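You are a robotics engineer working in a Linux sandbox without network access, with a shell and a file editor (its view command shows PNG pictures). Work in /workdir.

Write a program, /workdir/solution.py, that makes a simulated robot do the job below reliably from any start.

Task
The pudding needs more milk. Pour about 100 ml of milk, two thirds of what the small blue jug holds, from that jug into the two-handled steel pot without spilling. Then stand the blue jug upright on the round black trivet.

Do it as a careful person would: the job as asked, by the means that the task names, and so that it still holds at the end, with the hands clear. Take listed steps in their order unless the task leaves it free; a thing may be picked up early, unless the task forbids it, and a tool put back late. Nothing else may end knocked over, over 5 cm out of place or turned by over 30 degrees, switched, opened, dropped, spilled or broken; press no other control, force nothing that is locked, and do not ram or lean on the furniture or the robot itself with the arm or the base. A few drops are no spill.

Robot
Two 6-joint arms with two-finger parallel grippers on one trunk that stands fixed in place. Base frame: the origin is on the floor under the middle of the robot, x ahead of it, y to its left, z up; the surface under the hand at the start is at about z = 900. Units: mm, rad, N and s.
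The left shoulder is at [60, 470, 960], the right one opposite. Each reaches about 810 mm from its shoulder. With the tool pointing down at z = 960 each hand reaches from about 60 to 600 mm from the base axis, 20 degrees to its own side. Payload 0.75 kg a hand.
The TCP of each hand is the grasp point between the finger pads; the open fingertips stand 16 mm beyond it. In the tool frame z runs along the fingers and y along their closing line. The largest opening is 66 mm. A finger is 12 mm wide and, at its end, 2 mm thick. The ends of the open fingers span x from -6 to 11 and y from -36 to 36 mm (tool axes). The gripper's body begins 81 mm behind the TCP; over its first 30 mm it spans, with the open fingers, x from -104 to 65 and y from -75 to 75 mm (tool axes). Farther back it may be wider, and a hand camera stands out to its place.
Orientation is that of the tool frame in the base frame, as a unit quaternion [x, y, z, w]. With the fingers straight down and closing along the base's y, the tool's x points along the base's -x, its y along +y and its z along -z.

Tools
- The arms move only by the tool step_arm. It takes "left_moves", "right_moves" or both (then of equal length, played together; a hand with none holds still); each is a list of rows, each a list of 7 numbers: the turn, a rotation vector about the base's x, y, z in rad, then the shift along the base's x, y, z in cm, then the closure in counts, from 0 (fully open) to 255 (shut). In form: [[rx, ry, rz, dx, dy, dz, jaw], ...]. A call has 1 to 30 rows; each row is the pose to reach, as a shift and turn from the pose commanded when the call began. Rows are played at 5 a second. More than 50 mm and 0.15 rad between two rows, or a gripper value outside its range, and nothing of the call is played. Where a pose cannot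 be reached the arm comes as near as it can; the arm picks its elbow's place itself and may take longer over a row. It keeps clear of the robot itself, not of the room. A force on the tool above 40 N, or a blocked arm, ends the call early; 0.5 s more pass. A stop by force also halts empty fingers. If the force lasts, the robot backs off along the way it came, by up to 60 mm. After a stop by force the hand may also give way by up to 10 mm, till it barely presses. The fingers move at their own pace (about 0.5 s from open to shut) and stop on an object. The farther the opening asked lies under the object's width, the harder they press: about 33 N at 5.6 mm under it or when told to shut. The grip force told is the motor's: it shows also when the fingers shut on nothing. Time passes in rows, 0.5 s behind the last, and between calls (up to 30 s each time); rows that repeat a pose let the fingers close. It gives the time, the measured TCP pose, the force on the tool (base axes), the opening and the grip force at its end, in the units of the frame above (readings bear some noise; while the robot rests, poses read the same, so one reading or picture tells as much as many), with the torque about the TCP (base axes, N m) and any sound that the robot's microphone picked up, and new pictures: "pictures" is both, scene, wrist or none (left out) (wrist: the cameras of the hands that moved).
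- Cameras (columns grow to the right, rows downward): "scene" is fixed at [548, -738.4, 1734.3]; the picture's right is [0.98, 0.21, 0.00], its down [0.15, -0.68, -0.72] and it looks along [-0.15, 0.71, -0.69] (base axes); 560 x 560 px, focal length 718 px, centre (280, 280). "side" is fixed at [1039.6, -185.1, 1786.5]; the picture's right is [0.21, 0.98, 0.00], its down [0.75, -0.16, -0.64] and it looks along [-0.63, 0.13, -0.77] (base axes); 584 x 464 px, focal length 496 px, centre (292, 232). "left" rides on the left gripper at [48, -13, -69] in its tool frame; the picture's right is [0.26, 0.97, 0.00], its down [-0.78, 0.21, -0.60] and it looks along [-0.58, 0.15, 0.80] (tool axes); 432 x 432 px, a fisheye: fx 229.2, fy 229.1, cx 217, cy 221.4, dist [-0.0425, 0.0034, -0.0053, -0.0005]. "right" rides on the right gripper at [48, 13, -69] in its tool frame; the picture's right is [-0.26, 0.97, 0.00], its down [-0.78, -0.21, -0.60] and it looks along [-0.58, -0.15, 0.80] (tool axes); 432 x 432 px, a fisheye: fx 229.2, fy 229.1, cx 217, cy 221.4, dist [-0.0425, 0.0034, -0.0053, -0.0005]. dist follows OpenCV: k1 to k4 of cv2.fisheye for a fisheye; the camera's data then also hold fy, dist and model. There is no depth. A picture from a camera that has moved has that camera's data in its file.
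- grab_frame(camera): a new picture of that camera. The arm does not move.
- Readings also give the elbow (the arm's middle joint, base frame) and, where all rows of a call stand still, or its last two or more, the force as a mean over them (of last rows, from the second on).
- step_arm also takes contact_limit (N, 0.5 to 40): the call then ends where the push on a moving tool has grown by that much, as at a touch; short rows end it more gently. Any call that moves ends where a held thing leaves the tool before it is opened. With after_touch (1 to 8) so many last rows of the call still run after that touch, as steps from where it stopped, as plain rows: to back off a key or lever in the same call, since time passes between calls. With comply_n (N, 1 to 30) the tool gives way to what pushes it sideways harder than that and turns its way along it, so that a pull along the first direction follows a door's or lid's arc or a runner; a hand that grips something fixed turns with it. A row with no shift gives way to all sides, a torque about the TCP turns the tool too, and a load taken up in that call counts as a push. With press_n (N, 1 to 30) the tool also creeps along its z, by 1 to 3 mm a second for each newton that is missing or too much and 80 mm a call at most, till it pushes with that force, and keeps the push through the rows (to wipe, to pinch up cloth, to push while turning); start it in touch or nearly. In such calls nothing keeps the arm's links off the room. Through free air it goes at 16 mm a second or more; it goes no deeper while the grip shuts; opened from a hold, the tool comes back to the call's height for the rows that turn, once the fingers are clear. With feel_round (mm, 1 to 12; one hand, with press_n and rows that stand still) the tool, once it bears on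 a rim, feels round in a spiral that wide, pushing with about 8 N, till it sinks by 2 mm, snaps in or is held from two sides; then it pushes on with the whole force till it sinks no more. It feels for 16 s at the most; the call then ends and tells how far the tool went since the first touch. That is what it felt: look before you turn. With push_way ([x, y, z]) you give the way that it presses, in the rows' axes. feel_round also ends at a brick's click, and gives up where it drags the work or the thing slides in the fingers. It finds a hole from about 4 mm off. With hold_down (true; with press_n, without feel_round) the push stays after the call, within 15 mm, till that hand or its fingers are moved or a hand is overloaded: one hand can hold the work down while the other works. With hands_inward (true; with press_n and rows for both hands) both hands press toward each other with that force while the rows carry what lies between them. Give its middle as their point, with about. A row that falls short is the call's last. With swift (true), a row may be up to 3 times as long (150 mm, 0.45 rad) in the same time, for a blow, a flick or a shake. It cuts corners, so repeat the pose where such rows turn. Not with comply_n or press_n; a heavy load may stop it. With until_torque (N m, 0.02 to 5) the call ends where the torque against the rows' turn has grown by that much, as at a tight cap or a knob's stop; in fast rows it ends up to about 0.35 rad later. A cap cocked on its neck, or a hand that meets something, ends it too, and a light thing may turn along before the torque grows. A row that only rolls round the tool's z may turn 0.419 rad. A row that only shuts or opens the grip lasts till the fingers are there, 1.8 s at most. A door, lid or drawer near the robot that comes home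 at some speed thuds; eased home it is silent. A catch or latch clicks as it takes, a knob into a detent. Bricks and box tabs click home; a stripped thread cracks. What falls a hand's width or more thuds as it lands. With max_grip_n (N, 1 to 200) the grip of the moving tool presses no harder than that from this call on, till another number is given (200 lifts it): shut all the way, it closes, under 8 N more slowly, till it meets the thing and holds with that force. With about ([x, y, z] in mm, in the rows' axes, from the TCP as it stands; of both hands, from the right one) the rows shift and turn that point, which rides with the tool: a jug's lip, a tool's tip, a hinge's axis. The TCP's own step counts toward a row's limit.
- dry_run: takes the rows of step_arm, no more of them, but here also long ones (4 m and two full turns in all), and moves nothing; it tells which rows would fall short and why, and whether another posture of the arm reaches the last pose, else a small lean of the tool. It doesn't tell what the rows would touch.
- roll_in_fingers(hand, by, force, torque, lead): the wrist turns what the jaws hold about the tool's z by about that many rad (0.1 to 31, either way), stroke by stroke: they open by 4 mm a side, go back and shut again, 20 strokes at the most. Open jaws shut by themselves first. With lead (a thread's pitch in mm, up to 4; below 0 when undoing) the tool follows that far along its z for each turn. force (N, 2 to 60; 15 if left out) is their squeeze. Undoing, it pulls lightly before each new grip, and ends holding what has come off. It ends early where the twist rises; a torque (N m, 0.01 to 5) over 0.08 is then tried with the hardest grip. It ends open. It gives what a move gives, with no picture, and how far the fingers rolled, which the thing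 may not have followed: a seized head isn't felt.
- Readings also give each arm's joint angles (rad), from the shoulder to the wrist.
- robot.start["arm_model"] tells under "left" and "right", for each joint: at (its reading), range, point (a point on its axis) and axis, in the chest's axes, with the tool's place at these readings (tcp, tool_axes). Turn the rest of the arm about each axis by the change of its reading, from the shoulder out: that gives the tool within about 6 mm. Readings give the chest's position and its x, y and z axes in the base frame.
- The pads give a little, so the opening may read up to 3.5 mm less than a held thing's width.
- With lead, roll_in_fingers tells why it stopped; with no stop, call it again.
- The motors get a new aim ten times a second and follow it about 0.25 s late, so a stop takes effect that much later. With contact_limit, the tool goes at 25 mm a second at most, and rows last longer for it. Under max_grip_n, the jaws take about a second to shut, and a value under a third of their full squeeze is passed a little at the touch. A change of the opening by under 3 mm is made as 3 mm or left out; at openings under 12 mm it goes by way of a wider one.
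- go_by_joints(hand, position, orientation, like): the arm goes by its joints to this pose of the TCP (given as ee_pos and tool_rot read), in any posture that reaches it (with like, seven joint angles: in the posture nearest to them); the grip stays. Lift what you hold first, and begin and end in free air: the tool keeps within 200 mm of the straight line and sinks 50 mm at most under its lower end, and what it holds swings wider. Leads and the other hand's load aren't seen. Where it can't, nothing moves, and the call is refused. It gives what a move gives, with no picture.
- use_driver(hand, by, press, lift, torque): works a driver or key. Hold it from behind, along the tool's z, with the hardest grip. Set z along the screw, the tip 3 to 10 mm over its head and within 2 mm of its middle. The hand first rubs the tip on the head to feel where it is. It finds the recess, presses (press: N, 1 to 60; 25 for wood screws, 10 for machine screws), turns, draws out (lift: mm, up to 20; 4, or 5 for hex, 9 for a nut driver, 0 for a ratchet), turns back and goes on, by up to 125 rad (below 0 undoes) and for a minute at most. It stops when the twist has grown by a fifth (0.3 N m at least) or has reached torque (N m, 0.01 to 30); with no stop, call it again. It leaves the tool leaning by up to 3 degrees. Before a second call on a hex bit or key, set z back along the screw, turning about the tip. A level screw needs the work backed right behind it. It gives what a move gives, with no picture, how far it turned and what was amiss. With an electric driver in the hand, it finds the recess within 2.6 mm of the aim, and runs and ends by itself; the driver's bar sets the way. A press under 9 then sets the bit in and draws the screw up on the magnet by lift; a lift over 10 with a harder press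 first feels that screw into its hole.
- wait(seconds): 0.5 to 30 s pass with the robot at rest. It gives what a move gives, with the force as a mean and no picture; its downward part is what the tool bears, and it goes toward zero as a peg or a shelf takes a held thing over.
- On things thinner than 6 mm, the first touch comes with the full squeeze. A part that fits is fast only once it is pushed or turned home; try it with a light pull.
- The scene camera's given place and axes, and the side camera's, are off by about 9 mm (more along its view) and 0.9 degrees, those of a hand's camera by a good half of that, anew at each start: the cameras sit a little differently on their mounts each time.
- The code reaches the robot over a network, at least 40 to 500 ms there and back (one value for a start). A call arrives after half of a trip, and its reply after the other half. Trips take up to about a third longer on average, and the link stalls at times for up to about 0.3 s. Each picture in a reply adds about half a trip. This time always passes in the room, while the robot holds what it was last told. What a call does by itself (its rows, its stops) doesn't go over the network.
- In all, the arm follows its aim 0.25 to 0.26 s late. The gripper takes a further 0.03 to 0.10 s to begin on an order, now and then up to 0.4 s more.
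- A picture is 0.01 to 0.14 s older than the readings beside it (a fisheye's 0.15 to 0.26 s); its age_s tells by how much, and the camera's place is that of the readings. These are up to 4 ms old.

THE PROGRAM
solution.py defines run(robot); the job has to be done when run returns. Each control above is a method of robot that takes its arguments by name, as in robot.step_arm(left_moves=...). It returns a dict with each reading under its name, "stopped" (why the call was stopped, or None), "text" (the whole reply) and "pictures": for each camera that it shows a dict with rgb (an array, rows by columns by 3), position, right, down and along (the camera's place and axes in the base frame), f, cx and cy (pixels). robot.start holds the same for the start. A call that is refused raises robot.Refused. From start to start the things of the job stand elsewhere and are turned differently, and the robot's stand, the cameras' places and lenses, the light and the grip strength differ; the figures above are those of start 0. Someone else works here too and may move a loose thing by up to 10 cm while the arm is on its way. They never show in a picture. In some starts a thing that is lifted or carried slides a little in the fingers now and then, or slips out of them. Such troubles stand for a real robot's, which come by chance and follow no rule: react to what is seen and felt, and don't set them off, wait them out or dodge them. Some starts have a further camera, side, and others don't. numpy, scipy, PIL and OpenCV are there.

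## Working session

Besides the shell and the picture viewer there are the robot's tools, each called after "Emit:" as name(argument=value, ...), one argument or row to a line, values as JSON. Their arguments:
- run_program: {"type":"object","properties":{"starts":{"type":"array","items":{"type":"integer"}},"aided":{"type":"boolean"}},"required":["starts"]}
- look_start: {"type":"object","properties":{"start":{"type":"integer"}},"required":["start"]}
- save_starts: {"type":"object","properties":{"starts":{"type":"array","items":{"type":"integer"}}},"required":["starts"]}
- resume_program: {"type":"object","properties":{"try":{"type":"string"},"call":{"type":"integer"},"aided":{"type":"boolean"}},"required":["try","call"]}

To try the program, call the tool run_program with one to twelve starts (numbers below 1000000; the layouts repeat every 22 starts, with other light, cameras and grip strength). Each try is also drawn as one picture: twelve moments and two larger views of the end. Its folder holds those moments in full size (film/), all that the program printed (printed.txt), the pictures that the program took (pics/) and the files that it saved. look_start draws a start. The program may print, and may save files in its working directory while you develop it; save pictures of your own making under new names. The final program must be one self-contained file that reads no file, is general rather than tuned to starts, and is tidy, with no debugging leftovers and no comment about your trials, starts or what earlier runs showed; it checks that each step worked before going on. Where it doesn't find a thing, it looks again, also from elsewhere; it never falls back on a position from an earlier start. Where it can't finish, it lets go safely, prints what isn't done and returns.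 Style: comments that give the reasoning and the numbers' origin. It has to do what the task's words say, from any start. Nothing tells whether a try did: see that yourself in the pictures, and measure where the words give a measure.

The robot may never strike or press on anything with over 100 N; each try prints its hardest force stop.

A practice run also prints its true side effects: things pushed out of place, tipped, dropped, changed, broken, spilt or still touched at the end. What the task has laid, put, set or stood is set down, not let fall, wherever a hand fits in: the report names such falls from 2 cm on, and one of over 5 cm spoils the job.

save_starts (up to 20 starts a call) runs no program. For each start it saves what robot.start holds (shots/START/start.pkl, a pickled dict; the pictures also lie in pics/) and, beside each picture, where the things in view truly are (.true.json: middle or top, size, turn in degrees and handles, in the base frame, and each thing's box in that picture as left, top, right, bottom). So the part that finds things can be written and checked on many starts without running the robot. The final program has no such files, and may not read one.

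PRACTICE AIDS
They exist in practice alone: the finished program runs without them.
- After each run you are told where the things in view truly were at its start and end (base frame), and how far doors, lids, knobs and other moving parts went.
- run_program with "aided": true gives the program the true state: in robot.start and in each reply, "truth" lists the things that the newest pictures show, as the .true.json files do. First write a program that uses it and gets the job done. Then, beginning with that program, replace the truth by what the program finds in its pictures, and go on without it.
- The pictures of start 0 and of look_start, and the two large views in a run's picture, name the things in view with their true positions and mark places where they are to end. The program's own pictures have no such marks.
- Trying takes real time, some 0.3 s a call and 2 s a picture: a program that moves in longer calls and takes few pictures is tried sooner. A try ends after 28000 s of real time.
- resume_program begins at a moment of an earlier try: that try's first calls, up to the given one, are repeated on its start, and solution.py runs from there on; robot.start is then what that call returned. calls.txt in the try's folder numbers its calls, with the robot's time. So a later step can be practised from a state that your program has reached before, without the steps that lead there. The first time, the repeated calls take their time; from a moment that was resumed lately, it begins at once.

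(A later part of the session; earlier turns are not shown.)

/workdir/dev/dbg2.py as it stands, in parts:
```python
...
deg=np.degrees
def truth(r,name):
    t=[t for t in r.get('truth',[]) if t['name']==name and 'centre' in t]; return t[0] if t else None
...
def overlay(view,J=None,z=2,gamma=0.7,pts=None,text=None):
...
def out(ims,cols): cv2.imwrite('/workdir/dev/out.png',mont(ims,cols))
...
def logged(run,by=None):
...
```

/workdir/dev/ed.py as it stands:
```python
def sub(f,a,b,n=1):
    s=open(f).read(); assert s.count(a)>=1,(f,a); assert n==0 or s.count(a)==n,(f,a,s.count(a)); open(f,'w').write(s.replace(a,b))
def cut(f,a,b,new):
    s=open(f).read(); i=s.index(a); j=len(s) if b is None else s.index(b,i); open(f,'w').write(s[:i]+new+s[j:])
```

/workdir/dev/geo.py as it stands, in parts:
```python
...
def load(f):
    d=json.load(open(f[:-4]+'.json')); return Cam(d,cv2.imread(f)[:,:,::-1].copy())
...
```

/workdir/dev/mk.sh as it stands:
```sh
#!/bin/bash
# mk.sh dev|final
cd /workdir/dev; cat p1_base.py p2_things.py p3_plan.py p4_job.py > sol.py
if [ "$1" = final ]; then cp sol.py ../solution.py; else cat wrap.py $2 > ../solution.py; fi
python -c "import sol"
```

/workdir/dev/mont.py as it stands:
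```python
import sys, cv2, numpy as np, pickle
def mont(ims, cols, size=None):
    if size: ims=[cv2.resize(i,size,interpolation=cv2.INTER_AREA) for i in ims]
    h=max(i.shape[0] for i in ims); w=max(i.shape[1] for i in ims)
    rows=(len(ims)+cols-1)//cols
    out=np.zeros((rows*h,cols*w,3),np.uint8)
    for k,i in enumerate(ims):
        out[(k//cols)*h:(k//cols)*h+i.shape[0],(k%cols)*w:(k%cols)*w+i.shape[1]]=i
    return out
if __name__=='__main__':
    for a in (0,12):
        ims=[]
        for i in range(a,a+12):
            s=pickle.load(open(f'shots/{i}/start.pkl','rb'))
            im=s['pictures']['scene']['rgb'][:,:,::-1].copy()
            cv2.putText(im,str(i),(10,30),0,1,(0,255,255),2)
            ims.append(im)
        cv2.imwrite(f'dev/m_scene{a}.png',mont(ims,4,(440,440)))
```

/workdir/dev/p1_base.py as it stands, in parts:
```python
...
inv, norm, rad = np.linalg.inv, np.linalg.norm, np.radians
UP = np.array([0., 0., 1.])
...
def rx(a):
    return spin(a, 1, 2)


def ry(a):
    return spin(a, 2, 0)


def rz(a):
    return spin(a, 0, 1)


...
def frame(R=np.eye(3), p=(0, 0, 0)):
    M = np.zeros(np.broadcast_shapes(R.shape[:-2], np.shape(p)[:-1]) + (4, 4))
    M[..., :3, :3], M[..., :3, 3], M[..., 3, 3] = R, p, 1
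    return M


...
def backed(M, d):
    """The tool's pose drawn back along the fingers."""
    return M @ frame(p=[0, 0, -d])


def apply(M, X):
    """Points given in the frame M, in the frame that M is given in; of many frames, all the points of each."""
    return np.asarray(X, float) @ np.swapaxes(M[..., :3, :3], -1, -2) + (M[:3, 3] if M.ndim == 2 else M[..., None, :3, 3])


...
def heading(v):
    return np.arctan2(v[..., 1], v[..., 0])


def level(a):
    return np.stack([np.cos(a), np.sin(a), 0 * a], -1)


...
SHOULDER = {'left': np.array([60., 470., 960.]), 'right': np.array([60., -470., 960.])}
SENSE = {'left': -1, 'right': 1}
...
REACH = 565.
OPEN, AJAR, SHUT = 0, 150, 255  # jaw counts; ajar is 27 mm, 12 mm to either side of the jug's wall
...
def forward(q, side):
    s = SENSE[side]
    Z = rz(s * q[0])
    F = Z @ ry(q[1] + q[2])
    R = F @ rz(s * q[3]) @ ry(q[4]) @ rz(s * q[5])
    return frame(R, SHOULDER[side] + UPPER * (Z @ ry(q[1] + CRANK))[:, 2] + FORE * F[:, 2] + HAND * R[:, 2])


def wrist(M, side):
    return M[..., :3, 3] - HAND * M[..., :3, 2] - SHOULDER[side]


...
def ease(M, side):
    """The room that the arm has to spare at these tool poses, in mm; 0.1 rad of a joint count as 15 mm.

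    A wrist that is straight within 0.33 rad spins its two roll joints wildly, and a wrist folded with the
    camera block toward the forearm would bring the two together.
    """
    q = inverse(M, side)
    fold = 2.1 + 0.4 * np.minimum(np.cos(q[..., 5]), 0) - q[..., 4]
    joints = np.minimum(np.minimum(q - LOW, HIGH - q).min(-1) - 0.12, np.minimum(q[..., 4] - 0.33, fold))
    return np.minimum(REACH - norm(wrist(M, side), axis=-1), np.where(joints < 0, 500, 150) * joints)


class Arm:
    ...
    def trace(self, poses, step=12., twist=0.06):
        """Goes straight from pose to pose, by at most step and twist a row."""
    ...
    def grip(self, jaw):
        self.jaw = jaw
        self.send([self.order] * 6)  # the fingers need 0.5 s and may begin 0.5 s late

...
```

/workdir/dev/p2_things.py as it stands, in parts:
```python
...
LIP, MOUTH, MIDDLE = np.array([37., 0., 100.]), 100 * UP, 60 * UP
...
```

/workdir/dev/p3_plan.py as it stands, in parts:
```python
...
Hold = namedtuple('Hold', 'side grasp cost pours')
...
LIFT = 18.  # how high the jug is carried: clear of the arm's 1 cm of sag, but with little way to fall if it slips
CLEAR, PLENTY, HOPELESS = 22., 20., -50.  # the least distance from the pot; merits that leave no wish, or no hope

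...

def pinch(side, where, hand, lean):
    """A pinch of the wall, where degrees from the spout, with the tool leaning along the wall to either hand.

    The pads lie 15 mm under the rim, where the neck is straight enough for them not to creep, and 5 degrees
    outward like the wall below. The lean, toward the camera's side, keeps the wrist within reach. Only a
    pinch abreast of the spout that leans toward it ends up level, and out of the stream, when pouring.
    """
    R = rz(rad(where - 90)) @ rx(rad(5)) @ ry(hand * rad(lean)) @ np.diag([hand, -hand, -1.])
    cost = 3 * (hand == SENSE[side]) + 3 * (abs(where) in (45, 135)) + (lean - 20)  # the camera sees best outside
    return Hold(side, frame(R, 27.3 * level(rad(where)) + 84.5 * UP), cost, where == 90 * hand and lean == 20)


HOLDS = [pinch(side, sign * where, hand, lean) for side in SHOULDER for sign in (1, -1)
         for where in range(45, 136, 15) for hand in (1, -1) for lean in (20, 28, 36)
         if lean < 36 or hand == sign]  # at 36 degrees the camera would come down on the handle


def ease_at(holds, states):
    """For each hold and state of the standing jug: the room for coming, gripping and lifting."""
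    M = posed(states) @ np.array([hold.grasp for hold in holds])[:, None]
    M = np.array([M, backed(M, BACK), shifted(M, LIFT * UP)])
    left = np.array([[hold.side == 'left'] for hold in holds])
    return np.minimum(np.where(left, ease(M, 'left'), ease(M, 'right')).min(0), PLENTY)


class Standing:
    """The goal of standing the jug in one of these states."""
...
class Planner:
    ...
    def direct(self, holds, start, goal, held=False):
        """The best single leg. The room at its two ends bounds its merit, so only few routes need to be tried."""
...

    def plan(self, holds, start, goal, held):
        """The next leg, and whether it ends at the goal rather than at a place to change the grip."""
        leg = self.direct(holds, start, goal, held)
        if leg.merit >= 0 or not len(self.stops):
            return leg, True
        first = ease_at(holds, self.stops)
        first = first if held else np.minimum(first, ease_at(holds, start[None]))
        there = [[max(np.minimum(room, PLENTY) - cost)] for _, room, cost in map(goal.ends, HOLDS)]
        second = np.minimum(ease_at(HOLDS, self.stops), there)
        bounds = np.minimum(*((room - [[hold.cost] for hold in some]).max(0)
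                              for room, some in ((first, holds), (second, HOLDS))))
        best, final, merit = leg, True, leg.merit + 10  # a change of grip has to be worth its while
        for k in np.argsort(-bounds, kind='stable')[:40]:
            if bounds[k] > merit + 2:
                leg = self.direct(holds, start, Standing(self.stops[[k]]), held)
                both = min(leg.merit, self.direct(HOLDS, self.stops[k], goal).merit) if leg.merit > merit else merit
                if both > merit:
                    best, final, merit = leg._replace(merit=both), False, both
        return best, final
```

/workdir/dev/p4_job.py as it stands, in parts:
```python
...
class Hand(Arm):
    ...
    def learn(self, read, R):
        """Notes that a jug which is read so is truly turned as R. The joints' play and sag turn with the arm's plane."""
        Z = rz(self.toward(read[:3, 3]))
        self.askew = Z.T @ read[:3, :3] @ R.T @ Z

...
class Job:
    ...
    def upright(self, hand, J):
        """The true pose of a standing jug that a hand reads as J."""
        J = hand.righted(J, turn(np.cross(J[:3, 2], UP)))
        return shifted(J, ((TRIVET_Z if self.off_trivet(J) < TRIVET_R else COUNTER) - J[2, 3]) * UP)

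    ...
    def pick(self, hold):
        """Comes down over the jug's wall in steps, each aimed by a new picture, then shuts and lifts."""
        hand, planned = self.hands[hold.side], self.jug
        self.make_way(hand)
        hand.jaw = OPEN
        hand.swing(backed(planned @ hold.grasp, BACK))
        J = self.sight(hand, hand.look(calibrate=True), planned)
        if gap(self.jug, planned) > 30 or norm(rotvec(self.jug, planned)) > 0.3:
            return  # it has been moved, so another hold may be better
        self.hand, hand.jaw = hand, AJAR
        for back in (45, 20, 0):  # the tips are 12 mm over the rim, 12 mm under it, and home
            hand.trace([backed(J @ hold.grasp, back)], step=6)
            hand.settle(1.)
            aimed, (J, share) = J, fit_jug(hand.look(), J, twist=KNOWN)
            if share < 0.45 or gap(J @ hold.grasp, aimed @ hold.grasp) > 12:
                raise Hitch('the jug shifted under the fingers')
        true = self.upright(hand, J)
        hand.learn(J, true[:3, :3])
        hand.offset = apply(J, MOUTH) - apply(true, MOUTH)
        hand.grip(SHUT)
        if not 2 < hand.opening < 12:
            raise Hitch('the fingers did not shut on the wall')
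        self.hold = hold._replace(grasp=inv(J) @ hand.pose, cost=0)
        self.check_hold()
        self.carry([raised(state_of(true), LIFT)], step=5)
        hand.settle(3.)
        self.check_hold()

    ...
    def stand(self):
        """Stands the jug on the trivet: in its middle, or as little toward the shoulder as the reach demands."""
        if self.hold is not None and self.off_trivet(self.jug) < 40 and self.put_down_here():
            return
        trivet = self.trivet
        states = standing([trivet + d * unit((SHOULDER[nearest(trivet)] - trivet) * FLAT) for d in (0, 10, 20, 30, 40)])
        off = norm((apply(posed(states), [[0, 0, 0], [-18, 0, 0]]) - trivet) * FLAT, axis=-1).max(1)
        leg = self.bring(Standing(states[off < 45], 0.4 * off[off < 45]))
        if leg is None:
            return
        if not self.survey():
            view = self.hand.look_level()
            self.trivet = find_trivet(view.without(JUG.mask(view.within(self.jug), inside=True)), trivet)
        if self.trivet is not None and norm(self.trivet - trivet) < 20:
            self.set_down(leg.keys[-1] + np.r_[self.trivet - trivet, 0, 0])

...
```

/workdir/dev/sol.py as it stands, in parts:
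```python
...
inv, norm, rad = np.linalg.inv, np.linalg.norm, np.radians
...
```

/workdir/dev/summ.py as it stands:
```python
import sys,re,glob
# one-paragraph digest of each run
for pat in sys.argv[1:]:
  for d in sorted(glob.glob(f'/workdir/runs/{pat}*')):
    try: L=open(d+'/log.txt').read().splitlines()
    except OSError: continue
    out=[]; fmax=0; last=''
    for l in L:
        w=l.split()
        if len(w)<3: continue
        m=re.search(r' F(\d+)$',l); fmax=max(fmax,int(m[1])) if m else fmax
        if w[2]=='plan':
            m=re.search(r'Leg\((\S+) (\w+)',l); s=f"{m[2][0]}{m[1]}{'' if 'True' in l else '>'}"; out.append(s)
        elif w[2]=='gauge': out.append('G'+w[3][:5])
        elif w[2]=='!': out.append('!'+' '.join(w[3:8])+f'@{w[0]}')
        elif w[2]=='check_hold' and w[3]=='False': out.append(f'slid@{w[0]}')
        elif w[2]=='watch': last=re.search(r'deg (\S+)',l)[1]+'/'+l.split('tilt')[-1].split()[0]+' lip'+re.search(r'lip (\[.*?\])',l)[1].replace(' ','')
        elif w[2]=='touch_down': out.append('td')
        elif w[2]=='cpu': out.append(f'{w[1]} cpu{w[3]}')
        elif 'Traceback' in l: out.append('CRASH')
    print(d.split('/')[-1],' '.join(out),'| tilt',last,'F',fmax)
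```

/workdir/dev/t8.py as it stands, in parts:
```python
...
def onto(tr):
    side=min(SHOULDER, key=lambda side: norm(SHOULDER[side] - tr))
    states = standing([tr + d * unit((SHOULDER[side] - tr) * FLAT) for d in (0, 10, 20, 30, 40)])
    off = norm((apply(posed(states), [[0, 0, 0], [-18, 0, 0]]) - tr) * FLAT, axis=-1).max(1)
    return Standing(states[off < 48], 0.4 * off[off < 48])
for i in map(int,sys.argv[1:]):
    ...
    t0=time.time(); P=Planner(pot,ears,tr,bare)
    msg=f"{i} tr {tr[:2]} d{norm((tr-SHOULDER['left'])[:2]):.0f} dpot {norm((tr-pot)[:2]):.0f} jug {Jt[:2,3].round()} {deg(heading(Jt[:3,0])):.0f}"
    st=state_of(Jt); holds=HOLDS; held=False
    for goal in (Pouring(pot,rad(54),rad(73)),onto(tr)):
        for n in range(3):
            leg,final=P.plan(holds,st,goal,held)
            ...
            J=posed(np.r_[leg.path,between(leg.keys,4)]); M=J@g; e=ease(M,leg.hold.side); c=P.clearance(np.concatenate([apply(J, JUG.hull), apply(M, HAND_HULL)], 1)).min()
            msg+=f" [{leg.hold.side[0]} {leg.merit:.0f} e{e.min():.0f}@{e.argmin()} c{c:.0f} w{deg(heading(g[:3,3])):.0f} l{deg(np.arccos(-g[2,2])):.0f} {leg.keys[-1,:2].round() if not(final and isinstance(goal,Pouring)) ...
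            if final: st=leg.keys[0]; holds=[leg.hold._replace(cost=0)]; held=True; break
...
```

```bash
cd /workdir/dev; python summ.py 016; for s in 7 13 18; do echo; grep -E "check_hold|touch_down|sight|plan" ../runs/016_start$s/log.txt | tail -12 | sed -E 's/askew.*mid/mid/' | cut -c1-200; done
```

```text
016_start13 G148.2 l6> l5> td r6 r9 r-11> td G54.31 l-9 l-14 td 293s cpu18 | tilt 72.4/71 lip[-17.-7.66.] F 28
016_start18 G148.6 l-5> l-1> td r1 r14 r-6> td G50.93 r-5> r-5> td l-5 l-7 td 338s cpu21 | tilt 72.1/72 lip[-25.-29.69.] F 34
016_start7 G150.2 l-7> l-2> td r2 r20 r-40> td G48.17 l-35 l-35> td l-36 l-35> td l-38 l-46 td 432s cpu22 | tilt 72.6/73 lip[-18.-8.74.] F 39

240 357s plan (Leg(-38 left [ 7.1 26.4 84.5] [-161.6   18.9   51.5] to [ 645.53  206.42 1018.     -3.4     0.  ]), True) 
242 360s sight [350.2 -88.  899.2] [ 1.3  0.  96.5] mid [ 355. -108.  950.] yaw -84 tilt 0.0 | true [353.0, -108.0, 950.0] yaw -83.0 tilt 0 F32
259 380s check_hold True grasp [ 1.  26.2 80. ] [-163.8   16.8   43. ] open 7.3 mid [ 355. -100.  950.] yaw -86 tilt 2.9 | true [351.0, -104.0, 954.0] yaw -88.0 tilt 6 F32
263 384s check_hold True grasp [ 1.  26.3 79.8] [-164.2   16.6   43.3] open 7.3 mid [360. -96. 966.] yaw -85 tilt 0.9 | true [355.0, -101.0, 971.0] yaw -88.0 tilt 6 F33
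264 384s plan (Leg(-46 left [ 1.  26.3 79.8] [-164.2   16.6   43.3] to [ 647.51  206.38 1018.     -3.4     0.  ]), True) 
266 388s check_hold True grasp [ 1.4 26.5 80. ] [-164.4   16.6   43.6] open 7.0 mid [404. -29. 972.] yaw -72 tilt 0.2 | true [401.0, -34.0, 978.0] yaw -74.0 tilt 6 F30
269 393s check_hold True grasp [ 1.5 26.5 80.2] [-164.4   16.4   43.6] open 7.0 mid [451.  56. 970.] yaw -57 tilt 0.3 | true [449.0, 51.0, 975.0] yaw -59.0 tilt 6 F26
272 397s check_hold True grasp [ 1.6 26.7 79.8] [-164.4   16.8   43.9] open 7.0 mid [517. 119. 978.] yaw -41 tilt 0.3 | true [516.0, 113.0, 982.0] yaw -44.0 tilt 6 F24
275 402s check_hold True grasp [ 1.2 26.5 80.1] [-164.2   16.3   43.4] open 7.0 mid [592. 161. 984.] yaw -28 tilt 0.4 | true [592.0, 156.0, 988.0] yaw -31.0 tilt 7 F27
278 406s check_hold True grasp [ 1.  26.5 80.3] [-164.5   15.9   43.3] open 7.0 mid [665. 201. 985.] yaw -15 tilt 0.2 | true [664.0, 196.0, 989.0] yaw -17.0 tilt 7 F39
290 420s touch_down None [ 624.52  179.41 1004.34] [-13.0, 5.7, -11.9]
295 426s sight [619.4 196.9 917.6] [  1.7   0.6 156.6] mid [639. 190. 968.] yaw -23 tilt 0.0 | true [633.0, 184.0, 968.0] yaw -46.0 tilt 0 F39

136 215s plan (Leg(-9 left [13.7 23.6 84.5] [-154.2   39.    48.1] to [ 614.79  212.63 1018.     -3.4     0.  ]), True) 
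141 232s sight [372.8 -55.8 905.2] [ -1.1   1.4 178. ] mid [390. -54. 950.] yaw -2 tilt 0.0 | true [387.0, -51.0, 950.0] yaw -3.0 tilt 0 F17
155 247s check_hold True grasp [ 9.2 24.3 83.1] [-156.6   39.3   45. ] open 8.3 mid [383. -55. 950.] yaw -2 tilt 1.0 | true [385.0, -53.0, 952.0] yaw -6.0 tilt 3 F20
159 251s check_hold True grasp [11.5 23.9 83.5] [-157.3   39.2   43.4] open 6.7 mid [386. -53. 968.] yaw -2 tilt 1.3 | true [388.0, -54.0, 972.0] yaw -11.0 tilt 5 F19
160 251s plan (Leg(-14 left [11.5 23.9 83.5] [-157.3   39.2   43.4] to [ 611.93  205.3  1018.     -3.14    0.  ]), True) 
162 255s check_hold True grasp [11.3 23.8 83.2] [-157.2   39.1   43.4] open 6.7 mid [415.  11. 972.] yaw -2 tilt 1.1 | true [417.0, 11.0, 976.0] yaw -10.0 tilt 5 F25
165 259s check_hold True grasp [11.5 23.9 83. ] [-157.1   39.6   43.4] open 6.7 mid [450.  85. 971.] yaw -1 tilt 0.8 | true [452.0, 86.0, 975.0] yaw -9.0 tilt 5 F22
168 263s check_hold True grasp [11.5 23.8 82.8] [-157.    39.5   43.5] open 6.7 mid [504. 139. 981.] yaw -1 tilt 0.6 | true [507.0, 140.0, 986.0] yaw -9.0 tilt 5 F19
171 267s check_hold True grasp [11.3 23.9 83.2] [-157.    38.8   43.6] open 6.7 mid [569. 172. 984.] yaw -1 tilt 0.2 | true [572.0, 173.0, 990.0] yaw -9.0 tilt 5 F22
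174 271s check_hold True grasp [11.5 23.9 84.1] [-159.2   38.8   38.8] open 6.0 mid [633. 206. 985.] yaw -0 tilt 3.7 | true [636.0, 205.0, 992.0] yaw -10.0 tilt 8 F25
185 282s touch_down None [ 596.26  179.06 1004.28] [-5.8, 3.0, -4.5]
190 288s sight [609.5 200.5 917.9] [  0.7  -1.  164.2] mid [628. 194. 968.] yaw -16 tilt 0.0 | true [625.0, 192.0, 968.0] yaw -29.0 tilt 0 F26

182 264s plan (Leg(-5 left [13.7 23.6 84.5] [-154.2   39.    48.1] to [ 641.01  278.27 1018.     -3.14    0.  ]), True) 
187 280s sight [369.8   2.  900.6] [ -2.4  -5.6 175.4] mid [384.  -9. 950.] yaw -4 tilt 0.0 | true [380.0, -3.0, 950.0] yaw 1.0 tilt 0 F19
201 294s check_hold True grasp [ 8.6 25.1 79.4] [-157.8   39.1   39.5] open 7.7 mid [379.  -1. 950.] yaw -4 tilt 3.5 | true [375.0, -3.0, 954.0] yaw -3.0 tilt 6 F19
205 298s check_hold True grasp [11.3 24.7 79.5] [-158.5   39.2   37.8] open 6.2 mid [384.  -1. 970.] yaw -4 tilt 1.8 | true [380.0, -4.0, 974.0] yaw -8.0 tilt 8 F16
206 298s plan (Leg(-7 left [11.3 24.7 79.5] [-158.5   39.2   37.8] to [ 626.07  280.69 1018.     -3.14    0.  ]), True) 
208 301s check_hold True grasp [11.  24.6 79.6] [-158.4   39.2   37.4] open 6.2 mid [414.  66. 971.] yaw -3 tilt 1.0 | true [411.0, 62.0, 975.0] yaw -7.0 tilt 6 F20
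211 305s check_hold True grasp [11.1 24.8 79.4] [-158.6   39.4   37.4] open 6.2 mid [451. 143. 973.] yaw -3 tilt 1.4 | true [449.0, 141.0, 977.0] yaw -6.0 tilt 6 F18
214 310s check_hold True grasp [11.4 24.8 79.3] [-158.5   39.7   37.7] open 6.2 mid [508. 205. 973.] yaw -2 tilt 0.4 | true [506.0, 204.0, 977.0] yaw -6.0 tilt 5 F18
217 313s check_hold True grasp [11.3 24.9 79.2] [-158.5   39.7   37.6] open 6.2 mid [578. 242. 985.] yaw -1 tilt 0.4 | true [576.0, 242.0, 989.0] yaw -4.0 tilt 5 F20
220 317s check_hold True grasp [10.6 24.7 79.7] [-158.4   39.4   36.9] open 6.2 mid [644. 282. 984.] yaw -0 tilt 0.5 | true [642.0, 282.0, 988.0] yaw -4.0 tilt 4 F23
231 328s touch_down None [609.6  262.59 999.93] [-1.3, 0.5, -6.5]
236 333s sight [615.6 286.  919. ] [ -0.9  -4.8 164.5] mid [631. 273. 968.] yaw -15 tilt 0.0 | true [627.0, 273.0, 968.0] yaw -30.0 tilt 0 F27
```

View /workdir/runs/016_start7/film.png

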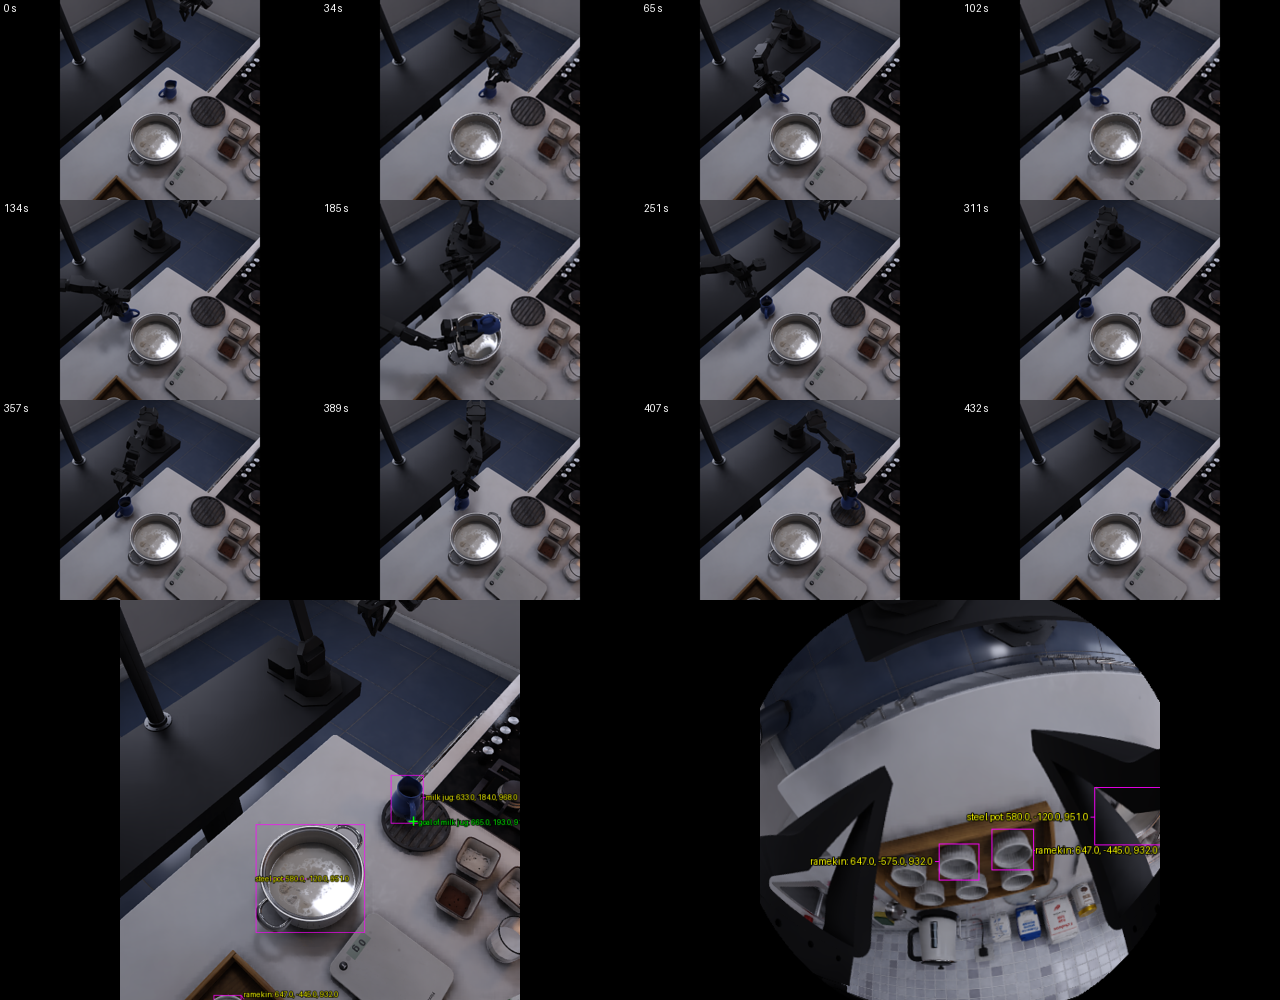

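```bash
cd /workdir/dev; cat > t18.py <<'E'
from dbg2 import *
import collections
rows=[]
for run in ('015_start7','016_start7','016_start13','016_start18','015_start0','015_start5'):
    L=pickle.load(open(f'/workdir/runs/{run}/log.pkl','rb'))
    for i,(k,a,r) in enumerate(L):
        if k=='step_arm':
            side='left' if 'left_moves' in a else 'right'
            M=forward(np.delete(r[side+'_joint angles'],2),side)
            rows.append((norm(wrist(M,side)),norm(r[side+'_contact_force']),bool(r['stopped']),run,i,r[side+'_contact_force']))
for lo in range(520,600,8):
    f=[x[1] for x in rows if lo<=x[0]<lo+8]
    if f: print(lo,len(f),np.percentile(f,[50,90,100]).round())
for x in rows:
    if x[0]>570: print(round(x[0]),round(x[1]),*x[2:])
E
python t18.py; grep -E "plan|survey" ../runs/016_start7/log.txt | sed -n '12,60p' | grep plan | cut -c1-170
```

```text
520 47 [19. 25. 27.]
528 74 [14. 25. 28.]
536 162 [16. 25. 30.]
544 90 [17. 26. 31.]
552 37 [19. 27. 28.]
560 63 [24. 32. 36.]
568 26 [31. 36. 39.]
576 25 [27. 36. 37.]
584 10 [37. 39. 40.]
592 16 [24. 36. 37.]
598 36 False 015_start7 180 [-13.3, -31.2, -12.7]
600 36 False 015_start7 182 [-12.7, -31.0, -12.4]
600 9 False 015_start7 183 [4.0, 7.6, -1.3]
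600 23 False 015_start7 184 [8.3, 20.9, 5.0]
599 25 False 015_start7 185 [9.5, 22.2, 5.6]
595 37 False 015_start7 186 [14.3, 32.4, 8.9]
594 12 False 015_start7 187 [4.8, 11.4, 0.9]
594 34 False 015_start7 188 [12.8, 29.6, 10.8]
592 33 False 015_start7 189 [12.1, 27.4, 13.5]
594 36 False 015_start7 190 [-13.4, -30.8, -11.9]
594 3 False 015_start7 191 [1.7, 1.5, 2.4]
596 35 False 015_start7 193 [-12.5, -31.6, -8.3]
606 8 False 015_start7 194 [-2.0, -7.0, -2.0]
591 40 False 015_start7 234 [-34.4, 14.0, -14.4]
585 37 True 015_start7 237 [-32.1, 13.2, -12.2]
592 21 False 015_start7 240 [-18.4, 8.4, -6.0]
592 27 False 015_start7 243 [25.0, -9.7, 3.4]
592 8 False 015_start7 244 [1.5, -1.0, -7.3]
592 9 False 015_start7 245 [5.4, -2.0, -6.4]
592 19 True 015_start7 246 [-16.2, 7.5, -7.0]
593 28 False 015_start7 249 [25.2, -10.4, 5.5]
591 39 False 015_start7 252 [35.6, -13.6, 5.7]
590 37 True 015_start7 253 [-31.6, 12.9, -13.0]
593 17 False 015_start7 256 [15.0, -7.2, 1.6]
592 36 False 015_start7 259 [32.3, -13.9, 6.6]
591 14 True 015_start7 260 [-11.3, 5.0, -6.5]
577 36 False 016_start7 41 [-13.0, 30.6, -12.8]
575 28 False 016_start7 44 [10.5, -26.2, 2.1]
575 35 False 016_start7 45 [15.8, -30.8, 1.9]
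574 31 False 016_start7 46 [13.1, -27.9, -0.2]
574 13 False 016_start7 47 [0.9, -2.3, -13.2]
573 38 False 016_start7 48 [15.7, -34.1, 2.6]
572 32 False 016_start7 49 [12.8, -29.5, 2.6]
571 32 False 016_start7 50 [13.9, -29.1, 2.6]
573 9 False 016_start7 59 [0.3, 2.2, -9.2]
580 37 False 016_start7 183 [-16.9, 29.6, -13.3]
583 37 False 016_start7 186 [-16.1, 31.5, -10.4]
583 26 False 016_start7 187 [12.1, -22.4, 4.7]
581 26 False 016_start7 188 [12.0, -22.4, 5.7]
579 27 False 016_start7 189 [13.2, -23.3, 5.1]
578 34 False 016_start7 190 [16.1, -28.6, 8.9]
577 32 False 016_start7 191 [14.5, -26.2, 10.5]
576 31 False 016_start7 192 [14.5, -24.5, 11.7]
576 20 False 016_start7 193 [-9.2, 16.3, -8.2]
576 15 False 016_start7 194 [-6.3, 11.9, -5.7]
579 21 False 016_start7 196 [-9.3, 16.4, -9.4]
579 22 False 016_start7 197 [10.9, -19.0, 3.2]
583 37 False 016_start7 225 [-16.7, 30.6, -13.2]
585 38 False 016_start7 228 [-17.7, 31.7, -12.1]
584 30 False 016_start7 229 [15.9, -24.6, 5.1]
582 30 False 016_start7 230 [14.6, -26.4, 4.4]
581 30 False 016_start7 231 [15.0, -25.3, 5.0]
581 34 False 016_start7 232 [16.8, -28.2, 9.6]
579 32 False 016_start7 233 [15.9, -26.3, 10.2]
579 19 False 016_start7 234 [-7.7, 14.6, -8.6]
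579 1 False 016_start7 235 [0.2, -0.6, 0.6]
580 12 False 016_start7 237 [-4.6, 6.8, -8.2]
580 10 False 016_start7 238 [-1.1, 0.8, -10.3]
578 33 False 016_start7 260 [-19.4, 25.2, -10.2]
578 14 False 016_start7 261 [7.6, -9.8, -6.6]
579 12 False 016_start7 262 [0.5, -3.1, -11.2]
585 39 False 016_start7 277 [-33.5, 13.3, -13.9]
573 39 False 016_start7 281 [35.8, -14.8, 3.4]
571 36 False 016_start7 282 [33.1, -14.3, 2.6]
570 34 False 016_start7 283 [31.1, -13.5, 3.9]
575 6 False 016_start18 33 [-3.8, 4.9, -1.7]
574 27 False 016_start18 36 [15.9, -22.0, 2.2]
571 34 False 016_start18 37 [18.6, -28.4, 1.4]
572 12 False 016_start18 38 [3.6, -6.8, -9.6]
572 19 False 016_start18 39 [10.4, -16.2, -2.9]
570 29 False 016_start18 40 [16.4, -24.2, 1.5]
575 11 False 015_start0 171 [-2.5, 4.0, -10.2]
127 211s plan (Leg(-40 right [-0.1 27.1 86. ] [-173.6   -2.2   31.1] to [ 354.    -80.   1000.     -3.93    0.  ]), False) 
155 250s plan (Leg(-35 left [ 0.  27.3 84.5] [-166.7   -2.4   54.1] to [ 643.5   208.37 1018.     -3.67    0.  ]), True) 
182 289s plan (Leg(-35 left [-3.2 27.  80.9] [-172.3   -5.6   32.1] to [ 354.    -80.   1000.     -4.45    0.  ]), False) 
199 311s plan (Leg(-36 left [ 0.  27.3 84.5] [-166.7   -2.4   54.1] to [ 643.55  206.46 1018.     -3.67    0.  ]), True) 
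224 338s plan (Leg(-35 left [-3.  26.6 81.3] [-171.7   -4.4   33.7] to [ 354.    -80.   1000.     -4.45    0.  ]), False) 
240 357s plan (Leg(-38 left [ 7.1 26.4 84.5] [-161.6   18.9   51.5] to [ 645.53  206.42 1018.     -3.4     0.  ]), True) 
264 384s plan (Leg(-46 left [ 1.  26.3 79.8] [-164.2   16.6   43.3] to [ 647.51  206.38 1018.     -3.4     0.  ]), True) 
```

```bash
cd /workdir/dev; sed -n '/^155 /,/^183 /p' ../runs/016_start7/log.txt | grep -E "fit_jug|check_hold|sight" | sed -E 's/askew.*mid/mid/' | cut -c1-170; cat > t19.py <<'E'
from dbg2 import *
run,a,b=sys.argv[1],int(sys.argv[2]),int(sys.argv[3])
L=pickle.load(open(f'/workdir/runs/{run}/log.pkl','rb'))
ims=[]
for i,v,r in logged(run):
    if a<=i<=b:
        t=None
        for k in range(i,0,-1):
            t=truth(L[k][2],'milk jug')
            if t: break
        ims.append(overlay(v,None,z=1,text=f"{i} t{t['tilt']} y{t['yaw']:.0f}"))
out(ims[:8],4)
E
python t19.py 016_start7 160 198
```

```text
159 264s sight [355.1 -78.2 897. ] [  1.5  -0.  133.3] mid [371. -93. 950.] yaw -47 tilt 0.0 | true [366.0, -95.0, 950.0] yaw -48.0 tilt 0 F23
164 270s fit_jug ([355.2 -78.6 898.6] [  1.1  -0.1 133.3], 1.000) 
169 276s fit_jug ([355.3 -78.8 898.1] [  1.2   0.1 132.9], 0.991) 
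174 281s fit_jug ([356.  -78.3 900.9] [ -3.4   4.4 132.7], 0.990) 
176 284s fit_jug ([356.4 -78.2 901.6] [ -5.5   1.7 132.8], 0.946) 
176 284s check_hold True grasp [-5.9 25.2 80.9] [-168.6   -3.9   45.2] open 8.1 mid [365. -87. 951.] yaw -47 tilt 2.7 | true [363.0, -91.0, 954.0] yaw -46.0 tilt 5 F24
181 289s fit_jug ([366.2 -90.1 918.5] [-13.6   9.3 131.7], 0.895) 
181 289s check_hold True grasp [-3.2 27.  80.9] [-172.3   -5.6   32.1] open 5.2 mid [372. -92. 969.] yaw -48 tilt 8.9 | true [368.0, -98.0, 972.0] yaw -55.0 tilt 14 F20
184 293s fit_jug ([354.2 -85.7 929.7] [ -5.4   4.8 102.5], 0.937) 
184 293s check_hold True grasp [-4.7 27.1 80.8] [-173.1   -8.6   31.3] open 5.2 mid [357. -96. 979.] yaw -77 tilt 1.9 | true [354.0, -100.0, 981.0] yaw -83.0 tilt 7 F37
195 307s fit_jug ([357.2 -88.8 900.7] [ -2.4   2.1 103.6], 0.960) 
198 311s sight [357.1 -87.9 898.8] [ 1.   0.2 97.4] mid [ 361. -107.  950.] yaw -83 tilt 0.0 | true [358.0, -109.0, 950.0] yaw -83.0 tilt 0 F37
201 314s sight [356.1 -88.5 898.1] [ 1.3  0.2 97.5] mid [ 361. -108.  950.] yaw -82 tilt 0.0 | true [358.0, -109.0, 950.0] yaw -83.0 tilt 0 F30
206 320s fit_jug ([355.9 -87.7 897.9] [ 1.4  0.3 97.3], 0.975) 
211 325s fit_jug ([357.7 -88.1 899.6] [ 1.   0.5 96.5], 0.981) 
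216 330s fit_jug ([356.7 -87.8 901.3] [-1.6  5.2 96.7], 0.990) 
218 333s fit_jug ([355.5 -87.6 901.7] [-3.   4.  96.4], 0.935) 
218 333s check_hold True grasp [-5.6 25.3 80.7] [-169.2   -2.4   46.5] open 8.1 mid [ 359. -100.  951.] yaw -84 tilt 1.6 | true [357.0, -104.0, 954.0] yaw -82.0 tilt 5 F2
223 338s fit_jug ([ 363.  -103.3  922.8] [-10.2  10.6  95.4], 0.872) 
223 338s check_hold True grasp [-3.  26.6 81.3] [-171.7   -4.4   33.7] open 5.2 mid [ 365. -108.  973.] yaw -85 tilt 9.0 | true [360.0, -112.0, 975.0] yaw -92.0 tilt 14 F
226 341s fit_jug ([349.3 -87.2 930. ] [ -2.6   6.6 102.3], 0.962) 
226 341s check_hold True grasp [-4.7 26.8 81.6] [-172.7   -8.7   33.2] open 5.2 mid [356. -98. 979.] yaw -78 tilt 1.6 | true [352.0, -102.0, 982.0] yaw -82.0 tilt 6 F37
236 353s fit_jug ([352.4 -88.2 899.8] [  0.5   0.8 102.6], 0.980) 
239 357s sight [352.7 -87.2 899. ] [ 1.1 -0.1 97.5] mid [ 357. -107.  950.] yaw -82 tilt 0.0 | true [353.0, -108.0, 950.0] yaw -83.0 tilt 0 F38
242 360s sight [350.2 -88.  899.2] [ 1.3  0.  96.5] mid [ 355. -108.  950.] yaw -84 tilt 0.0 | true [353.0, -108.0, 950.0] yaw -83.0 tilt 0 F32
247 366s fit_jug ([350.9 -87.7 900.3] [ 1.2  0.1 96.8], 0.984) 
252 372s fit_jug ([351.7 -87.1 899.1] [ 1.4  0.3 95.8], 1.000) 
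257 377s fit_jug ([351.9 -87.4 903.1] [-0.8  7.4 94.5], 1.000) 
259 380s fit_jug ([350.5 -88.6 902.4] [-3.2  5.1 94.4], 1.000) 
259 380s check_hold True grasp [ 1.  26.2 80. ] [-163.8   16.8   43. ] open 7.3 mid [ 355. -100.  950.] yaw -86 tilt 2.9 | true [351.0, -104.0, 954.0] yaw -88.0 tilt 6 F3
263 384s fit_jug ([352.4 -84.7 919.7] [ 0.2  7.3 94.5], 1.000) 
263 384s check_hold True grasp [ 1.  26.3 79.8] [-164.2   16.6   43.3] open 7.3 mid [360. -96. 966.] yaw -85 tilt 0.9 | true [355.0, -101.0, 971.0] yaw -88.0 tilt 6 F33
266 388s fit_jug ([394.2 -19.8 925.1] [ -0.9   7.4 107.9], 1.000) 
266 388s check_hold True grasp [ 1.4 26.5 80. ] [-164.4   16.6   43.6] open 7.0 mid [404. -29. 972.] yaw -72 tilt 0.2 | true [401.0, -34.0, 978.0] yaw -74.0 tilt 6 F30
269 393s fit_jug ([438.   62.3 923.3] [ -1.2   7.7 122.5], 1.000) 
269 393s check_hold True grasp [ 1.5 26.5 80.2] [-164.4   16.4   43.6] open 7.0 mid [451.  56. 970.] yaw -57 tilt 0.3 | true [449.0, 51.0, 975.0] yaw -59.0 tilt 6 F26
272 397s fit_jug ([502.2 121.9 931.2] [ -1.    8.2 138.5], 1.000) 
272 397s check_hold True grasp [ 1.6 26.7 79.8] [-164.4   16.8   43.9] open 7.0 mid [517. 119. 978.] yaw -41 tilt 0.3 | true [516.0, 113.0, 982.0] yaw -44.0 tilt 6 F24
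275 402s fit_jug ([576.8 160.6 936.8] [ -2.    8.7 151.5], 1.000) 
275 402s check_hold True grasp [ 1.2 26.5 80.1] [-164.2   16.3   43.4] open 7.0 mid [592. 161. 984.] yaw -28 tilt 0.4 | true [592.0, 156.0, 988.0] yaw -31.0 tilt 7 F27
278 406s fit_jug ([648.4 195.8 938.5] [ -1.5   9.7 164.9], 1.000) 
278 406s check_hold True grasp [ 1.  26.5 80.3] [-164.5   15.9   43.3] open 7.0 mid [665. 201. 985.] yaw -15 tilt 0.2 | true [664.0, 196.0, 989.0] yaw -17.0 tilt 7 F39
292 422s fit_jug ([623.  193.9 919.1] [ -5.7   7.3 164. ], 0.570) 
295 426s sight [619.4 196.9 917.6] [  1.7   0.6 156.6] mid [639. 190. 968.] yaw -23 tilt 0.0 | true [633.0, 184.0, 968.0] yaw -46.0 tilt 0 F39
```

View /workdir/dev/out.png

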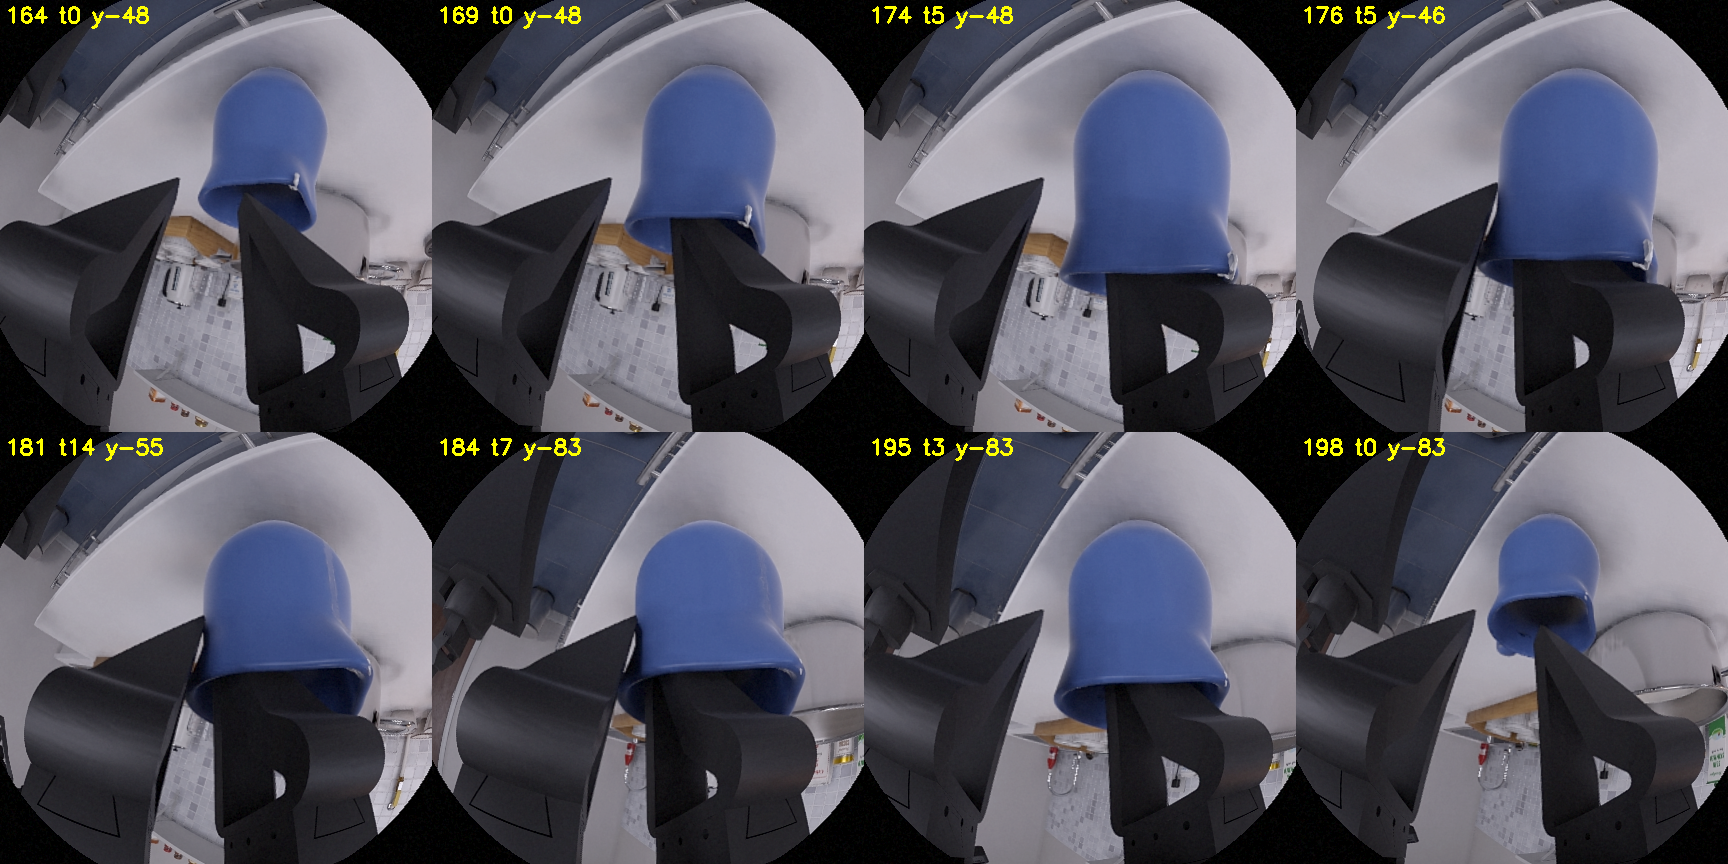

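```bash
cd /workdir/dev; python - <<'E'
from ed import *
sub('p1_base.py','''    """The room that the arm has to spare at these tool poses, in mm; 0.1 rad of a joint count as 15 mm.
''','''    """The room that the arm has to spare at these tool poses, in mm; 0.1 rad count as 15 mm, a lack threefold.
''')
sub('p1_base.py','''    return np.minimum(REACH - norm(wrist(M, side), axis=-1), np.where(joints < 0, 500, 150) * joints)
''','''    room = np.minimum(REACH - norm(wrist(M, side), axis=-1), 150 * joints)
    return np.where(room < 0, 3, 1) * room
''')
p='p3_plan.py'
cut(p,'def pinch(','def ease_at','''def pinch(side, where, hand, lean):
    """A pinch of the wall, where degrees from the spout, with the tool leaning along the wall to either hand.

    The pads lie 15 mm under the rim, where the neck is straight enough for them not to creep, and 5 degrees
    outward like the wall below. The lean, toward the camera's side, keeps the wrist within reach. Only a
    pinch abreast of the spout that leans toward it ends up level, and out of the stream, when pouring.
    """
    R = rz(rad(where - 90)) @ rx(rad(5)) @ ry(hand * rad(lean)) @ np.diag([hand, -hand, -1.])
    cost = 3 * (hand == SENSE[side]) + 3 * (abs(where) in (45, 135)) + 0.8 * (lean - 20)  # the camera sees best outside
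    return Hold(side, frame(R, 27.3 * level(rad(where)) + (84.5 + 2 * (lean > 30)) * UP), cost, where == 90 * hand)


# From 21 degrees of lean on, the inner finger's edge meets the rim, unless it comes to lie in the spout.
HOLDS = [pinch(side, sign * where, hand * sign, lean) for side in SHOULDER for sign in (1, -1)
         for where, hand, lean in [*itertools.product(range(45, 136, 15), (1, -1), [20]), (60, 1, 27), (50, 1, 33)]]


''')
cut(p,'    def plan(self',None,'''    def plan(self, holds, start, goal, held):
        """The next leg, and whether it ends at the goal rather than at a place to change the grip.

        What the legs lack of PLENTY adds up, and each change of grip has to be worth its while.
        """
        best = self.direct(holds, start, goal, held)
        if best.merit >= 0 or not len(self.stops):
            return best, True
        change, costs = PLENTY + 12, np.array([[hold.cost] for hold in HOLDS])
        first = ease_at(holds, self.stops)
        first = first if held else np.minimum(first, ease_at(holds, start[None]))
        first = (first - [[hold.cost] for hold in holds]).max(0)
        at_stop = ease_at(HOLDS, self.stops) - costs
        at_goal = [[max(np.minimum(room, PLENTY) - cost)] for _, room, cost in map(goal.ends, HOLDS)] - costs
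        in_one = np.minimum(at_stop, at_goal).max(0)
        in_two = (np.minimum(at_stop[:, :, None], at_stop[:, None]).max(0) + in_one).max(1) - change
        bounds, final, merit = first + np.maximum(in_one, in_two) - change, True, best.merit
        for k in np.argsort(-bounds, kind='stable')[:40]:
            if bounds[k] > merit + 2:
                leg = self.direct(holds, start, Standing(self.stops[[k]]), held)
                total = leg.merit + max(self.direct(HOLDS, self.stops[k], goal).merit, in_two[k]) - change
                if total > merit:
                    best, final, merit = leg, False, total
        return best, final
''')
sub(p,'22., 20., -50.','22., 20., -80.')
sub('p4_job.py','''            hand.trace([backed(J @ hold.grasp, back)], step=6)
''','''            true = self.upright(hand, J)  # noted before the last step, in which a finger might nudge it
            hand.learn(J, true[:3, :3])
            hand.offset = apply(J, MOUTH) - apply(true, MOUTH)
            hand.trace([backed(J @ hold.grasp, back)], step=6)
''')
sub('p4_job.py','''        true = self.upright(hand, J)
        hand.learn(J, true[:3, :3])
        hand.offset = apply(J, MOUTH) - apply(true, MOUTH)
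        hand.grip(SHUT)''','''        hand.grip(SHUT)''')
sub('t8.py','states[off < 48], 0.4 * off[off < 48]','states[off < 45], 0.4 * off[off < 45]')
sub('t8.py','for n in range(3)','for n in range(5)')
sub('t8.py',"msg=f\"{i} tr {tr[:2]} d{norm((tr-SHOULDER['left'])[:2]):.0f} dpot {norm((tr-pot)[:2]):.0f} jug {Jt[:2,3].round()} {deg(heading(Jt[:3,0])):.0f}\"","msg=f\"{i} d{norm((tr-SHOULDER['left'])[:2]):.0f}\"")
sub('t8.py',"e{e.min():.0f}@{e.argmin()} c{c:.0f} w","e{e.min():.0f} w")
E
./mk.sh dev; python t8.py $(seq 0 21) | sed -E 's/\.( |\])/\1/g; s/  +/ /g'
```

```text
0 d556 [l 20 e31 w-60 l21 [346 0]] [r 20 e21 w-90 l21 POUR] [r 20 e31 w-90 l21 [346 0]] [l 12 e19 w-60 l21 [584 285]] 0.2 0.0
1 d581 [l 19 e43 w-60 l21 [296 0]] [r 19 e45 w-90 l21 POUR] [r 18 e42 w-90 l21 [296 -42]] [l 7 e18 w60 l27 [573 219]] 0.1 10.0
2 d566 [r 18 e45 w-90 l21 POUR] [r 18 e42 w-90 l21 [296 -42]] [l 8 e18 w60 l27 [552 211]] 0.1 10.0
3 d525 [l 20 e27 w-60 l21 [290 -36]] [r 20 e45 w-90 l21 POUR] [r 20 e84 w-90 l21 [290 -36]] [l 12 e27 w-60 l21 [550 282]] 0.2 0.0
4 d548 [l 19 e43 w-120 l21 [296 0]] [r 20 e43 w-90 l21 POUR] [r 19 e46 w-90 l21 [296 0]] [l 12 e23 w-60 l21 [560 246]] 0.2 0.0
5 d554 [l 11 e28 w90 l21 POUR] [l 16 e30 w90 l21 [584 327]] 0.0 10.0
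6 d606 [l 19 e43 w-90 l21 [296 0]] [r 20 e45 w-90 l21 POUR] [r 19 e36 w-90 l21 [296 0]] [l 5 e25 w50 l33 [610 239]] 0.2 10.0
7 d665 [l 20 e31 w105 l21 [346 0]] [r 19 e31 w60 l21 [346 -84]] [r 18 e42 w-90 l21 POUR] [r 19 e39 w-90 l21 [346 -42]] [l -27 e-1 w50 l33 [629 210]] 0.3 40.0
8 d562 [r 20 e37 w105 l21 [296 -78]] [r 18 e45 w-90 l21 POUR] [r 19 e46 w-90 l21 [296 0]] [l 9 e22 w-60 l21 [541 200]] 0.2 10.0
9 d594 [l 0 e11 w90 l21 POUR] [l 4 e20 w90 l21 [581 282]] 0.0 40.0
10 d546 [l 11 e28 w90 l21 POUR] [l 16 e36 w90 l21 [569 300]] 0.0 10.0
11 d554 [l 13 e19 w60 l27 [294 -42]] [r 18 e43 w-90 l21 POUR] [r 19 e53 w-90 l21 [294 0]] [l 12 e20 w-75 l21 [544 201]] 0.2 0.0
12 d604 [l 12 e18 w60 l27 [298 -42]] [r 18 e41 w-90 l21 POUR] [r 19 e35 w-90 l21 [298 0]] [l 5 e28 w50 l33 [596 213]] 0.2 10.0
13 d643 [l 13 e18 w-90 l21 [346 0]] [r 20 e21 w-90 l21 POUR] [r 20 e39 w-90 l21 [346 -42]] [l -13 e11 w50 l33 [615 210]] 0.3 30.0
14 d552 [l 12 e18 w60 l27 [296 -42]] [r 18 e42 w-90 l21 POUR] [r 19 e52 w-90 l21 [296 0]] [l 12 e22 w-75 l21 [556 227]] 0.2 0.0
15 d572 [l 11 e28 w90 l21 POUR] [l 12 e22 w90 l21 [579 282]] 0.0 20.0
16 d507 [l 15 e18 w45 l21 [288 -36]] [r 18 e39 w-90 l21 POUR] [r 19 e72 w-90 l21 [288 -36]] [l 12 e28 w-60 l21 [512 241]] 0.2 0.0
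17 d586 [l 20 e43 w-60 l21 [296 0]] [r 19 e45 w-90 l21 POUR] [r 18 e42 w-90 l21 [296 -42]] [l 8 e18 w60 l27 [582 225]] 0.2 10.0
18 d626 [l -9 e4 w90 l21 POUR] [l 20 e31 w90 l21 [346 0]] [l -2 e18 w50 l33 [638 288]] 0.2 20.0
19 d518 [l 20 e43 w-60 l21 [296 0]] [r 19 e45 w-90 l21 POUR] [r 19 e46 w-90 l21 [296 0]] [l 12 e43 w-60 l21 [537 268]] 0.3 0.0
20 d602 [l 19 e43 w-60 l21 [296 0]] [r 19 e45 w-90 l21 POUR] [r 18 e42 w-90 l21 [296 -42]] [l 5 e23 w50 l33 [587 202]] 0.1 10.0
21 d574 [l 12 e18 w60 l27 [296 -42]] [r 18 e42 w-90 l21 POUR] [r 18 e42 w-90 l21 [296 -42]] [l 7 e18 w60 l27 [579 249]] 0.2 10.0
```

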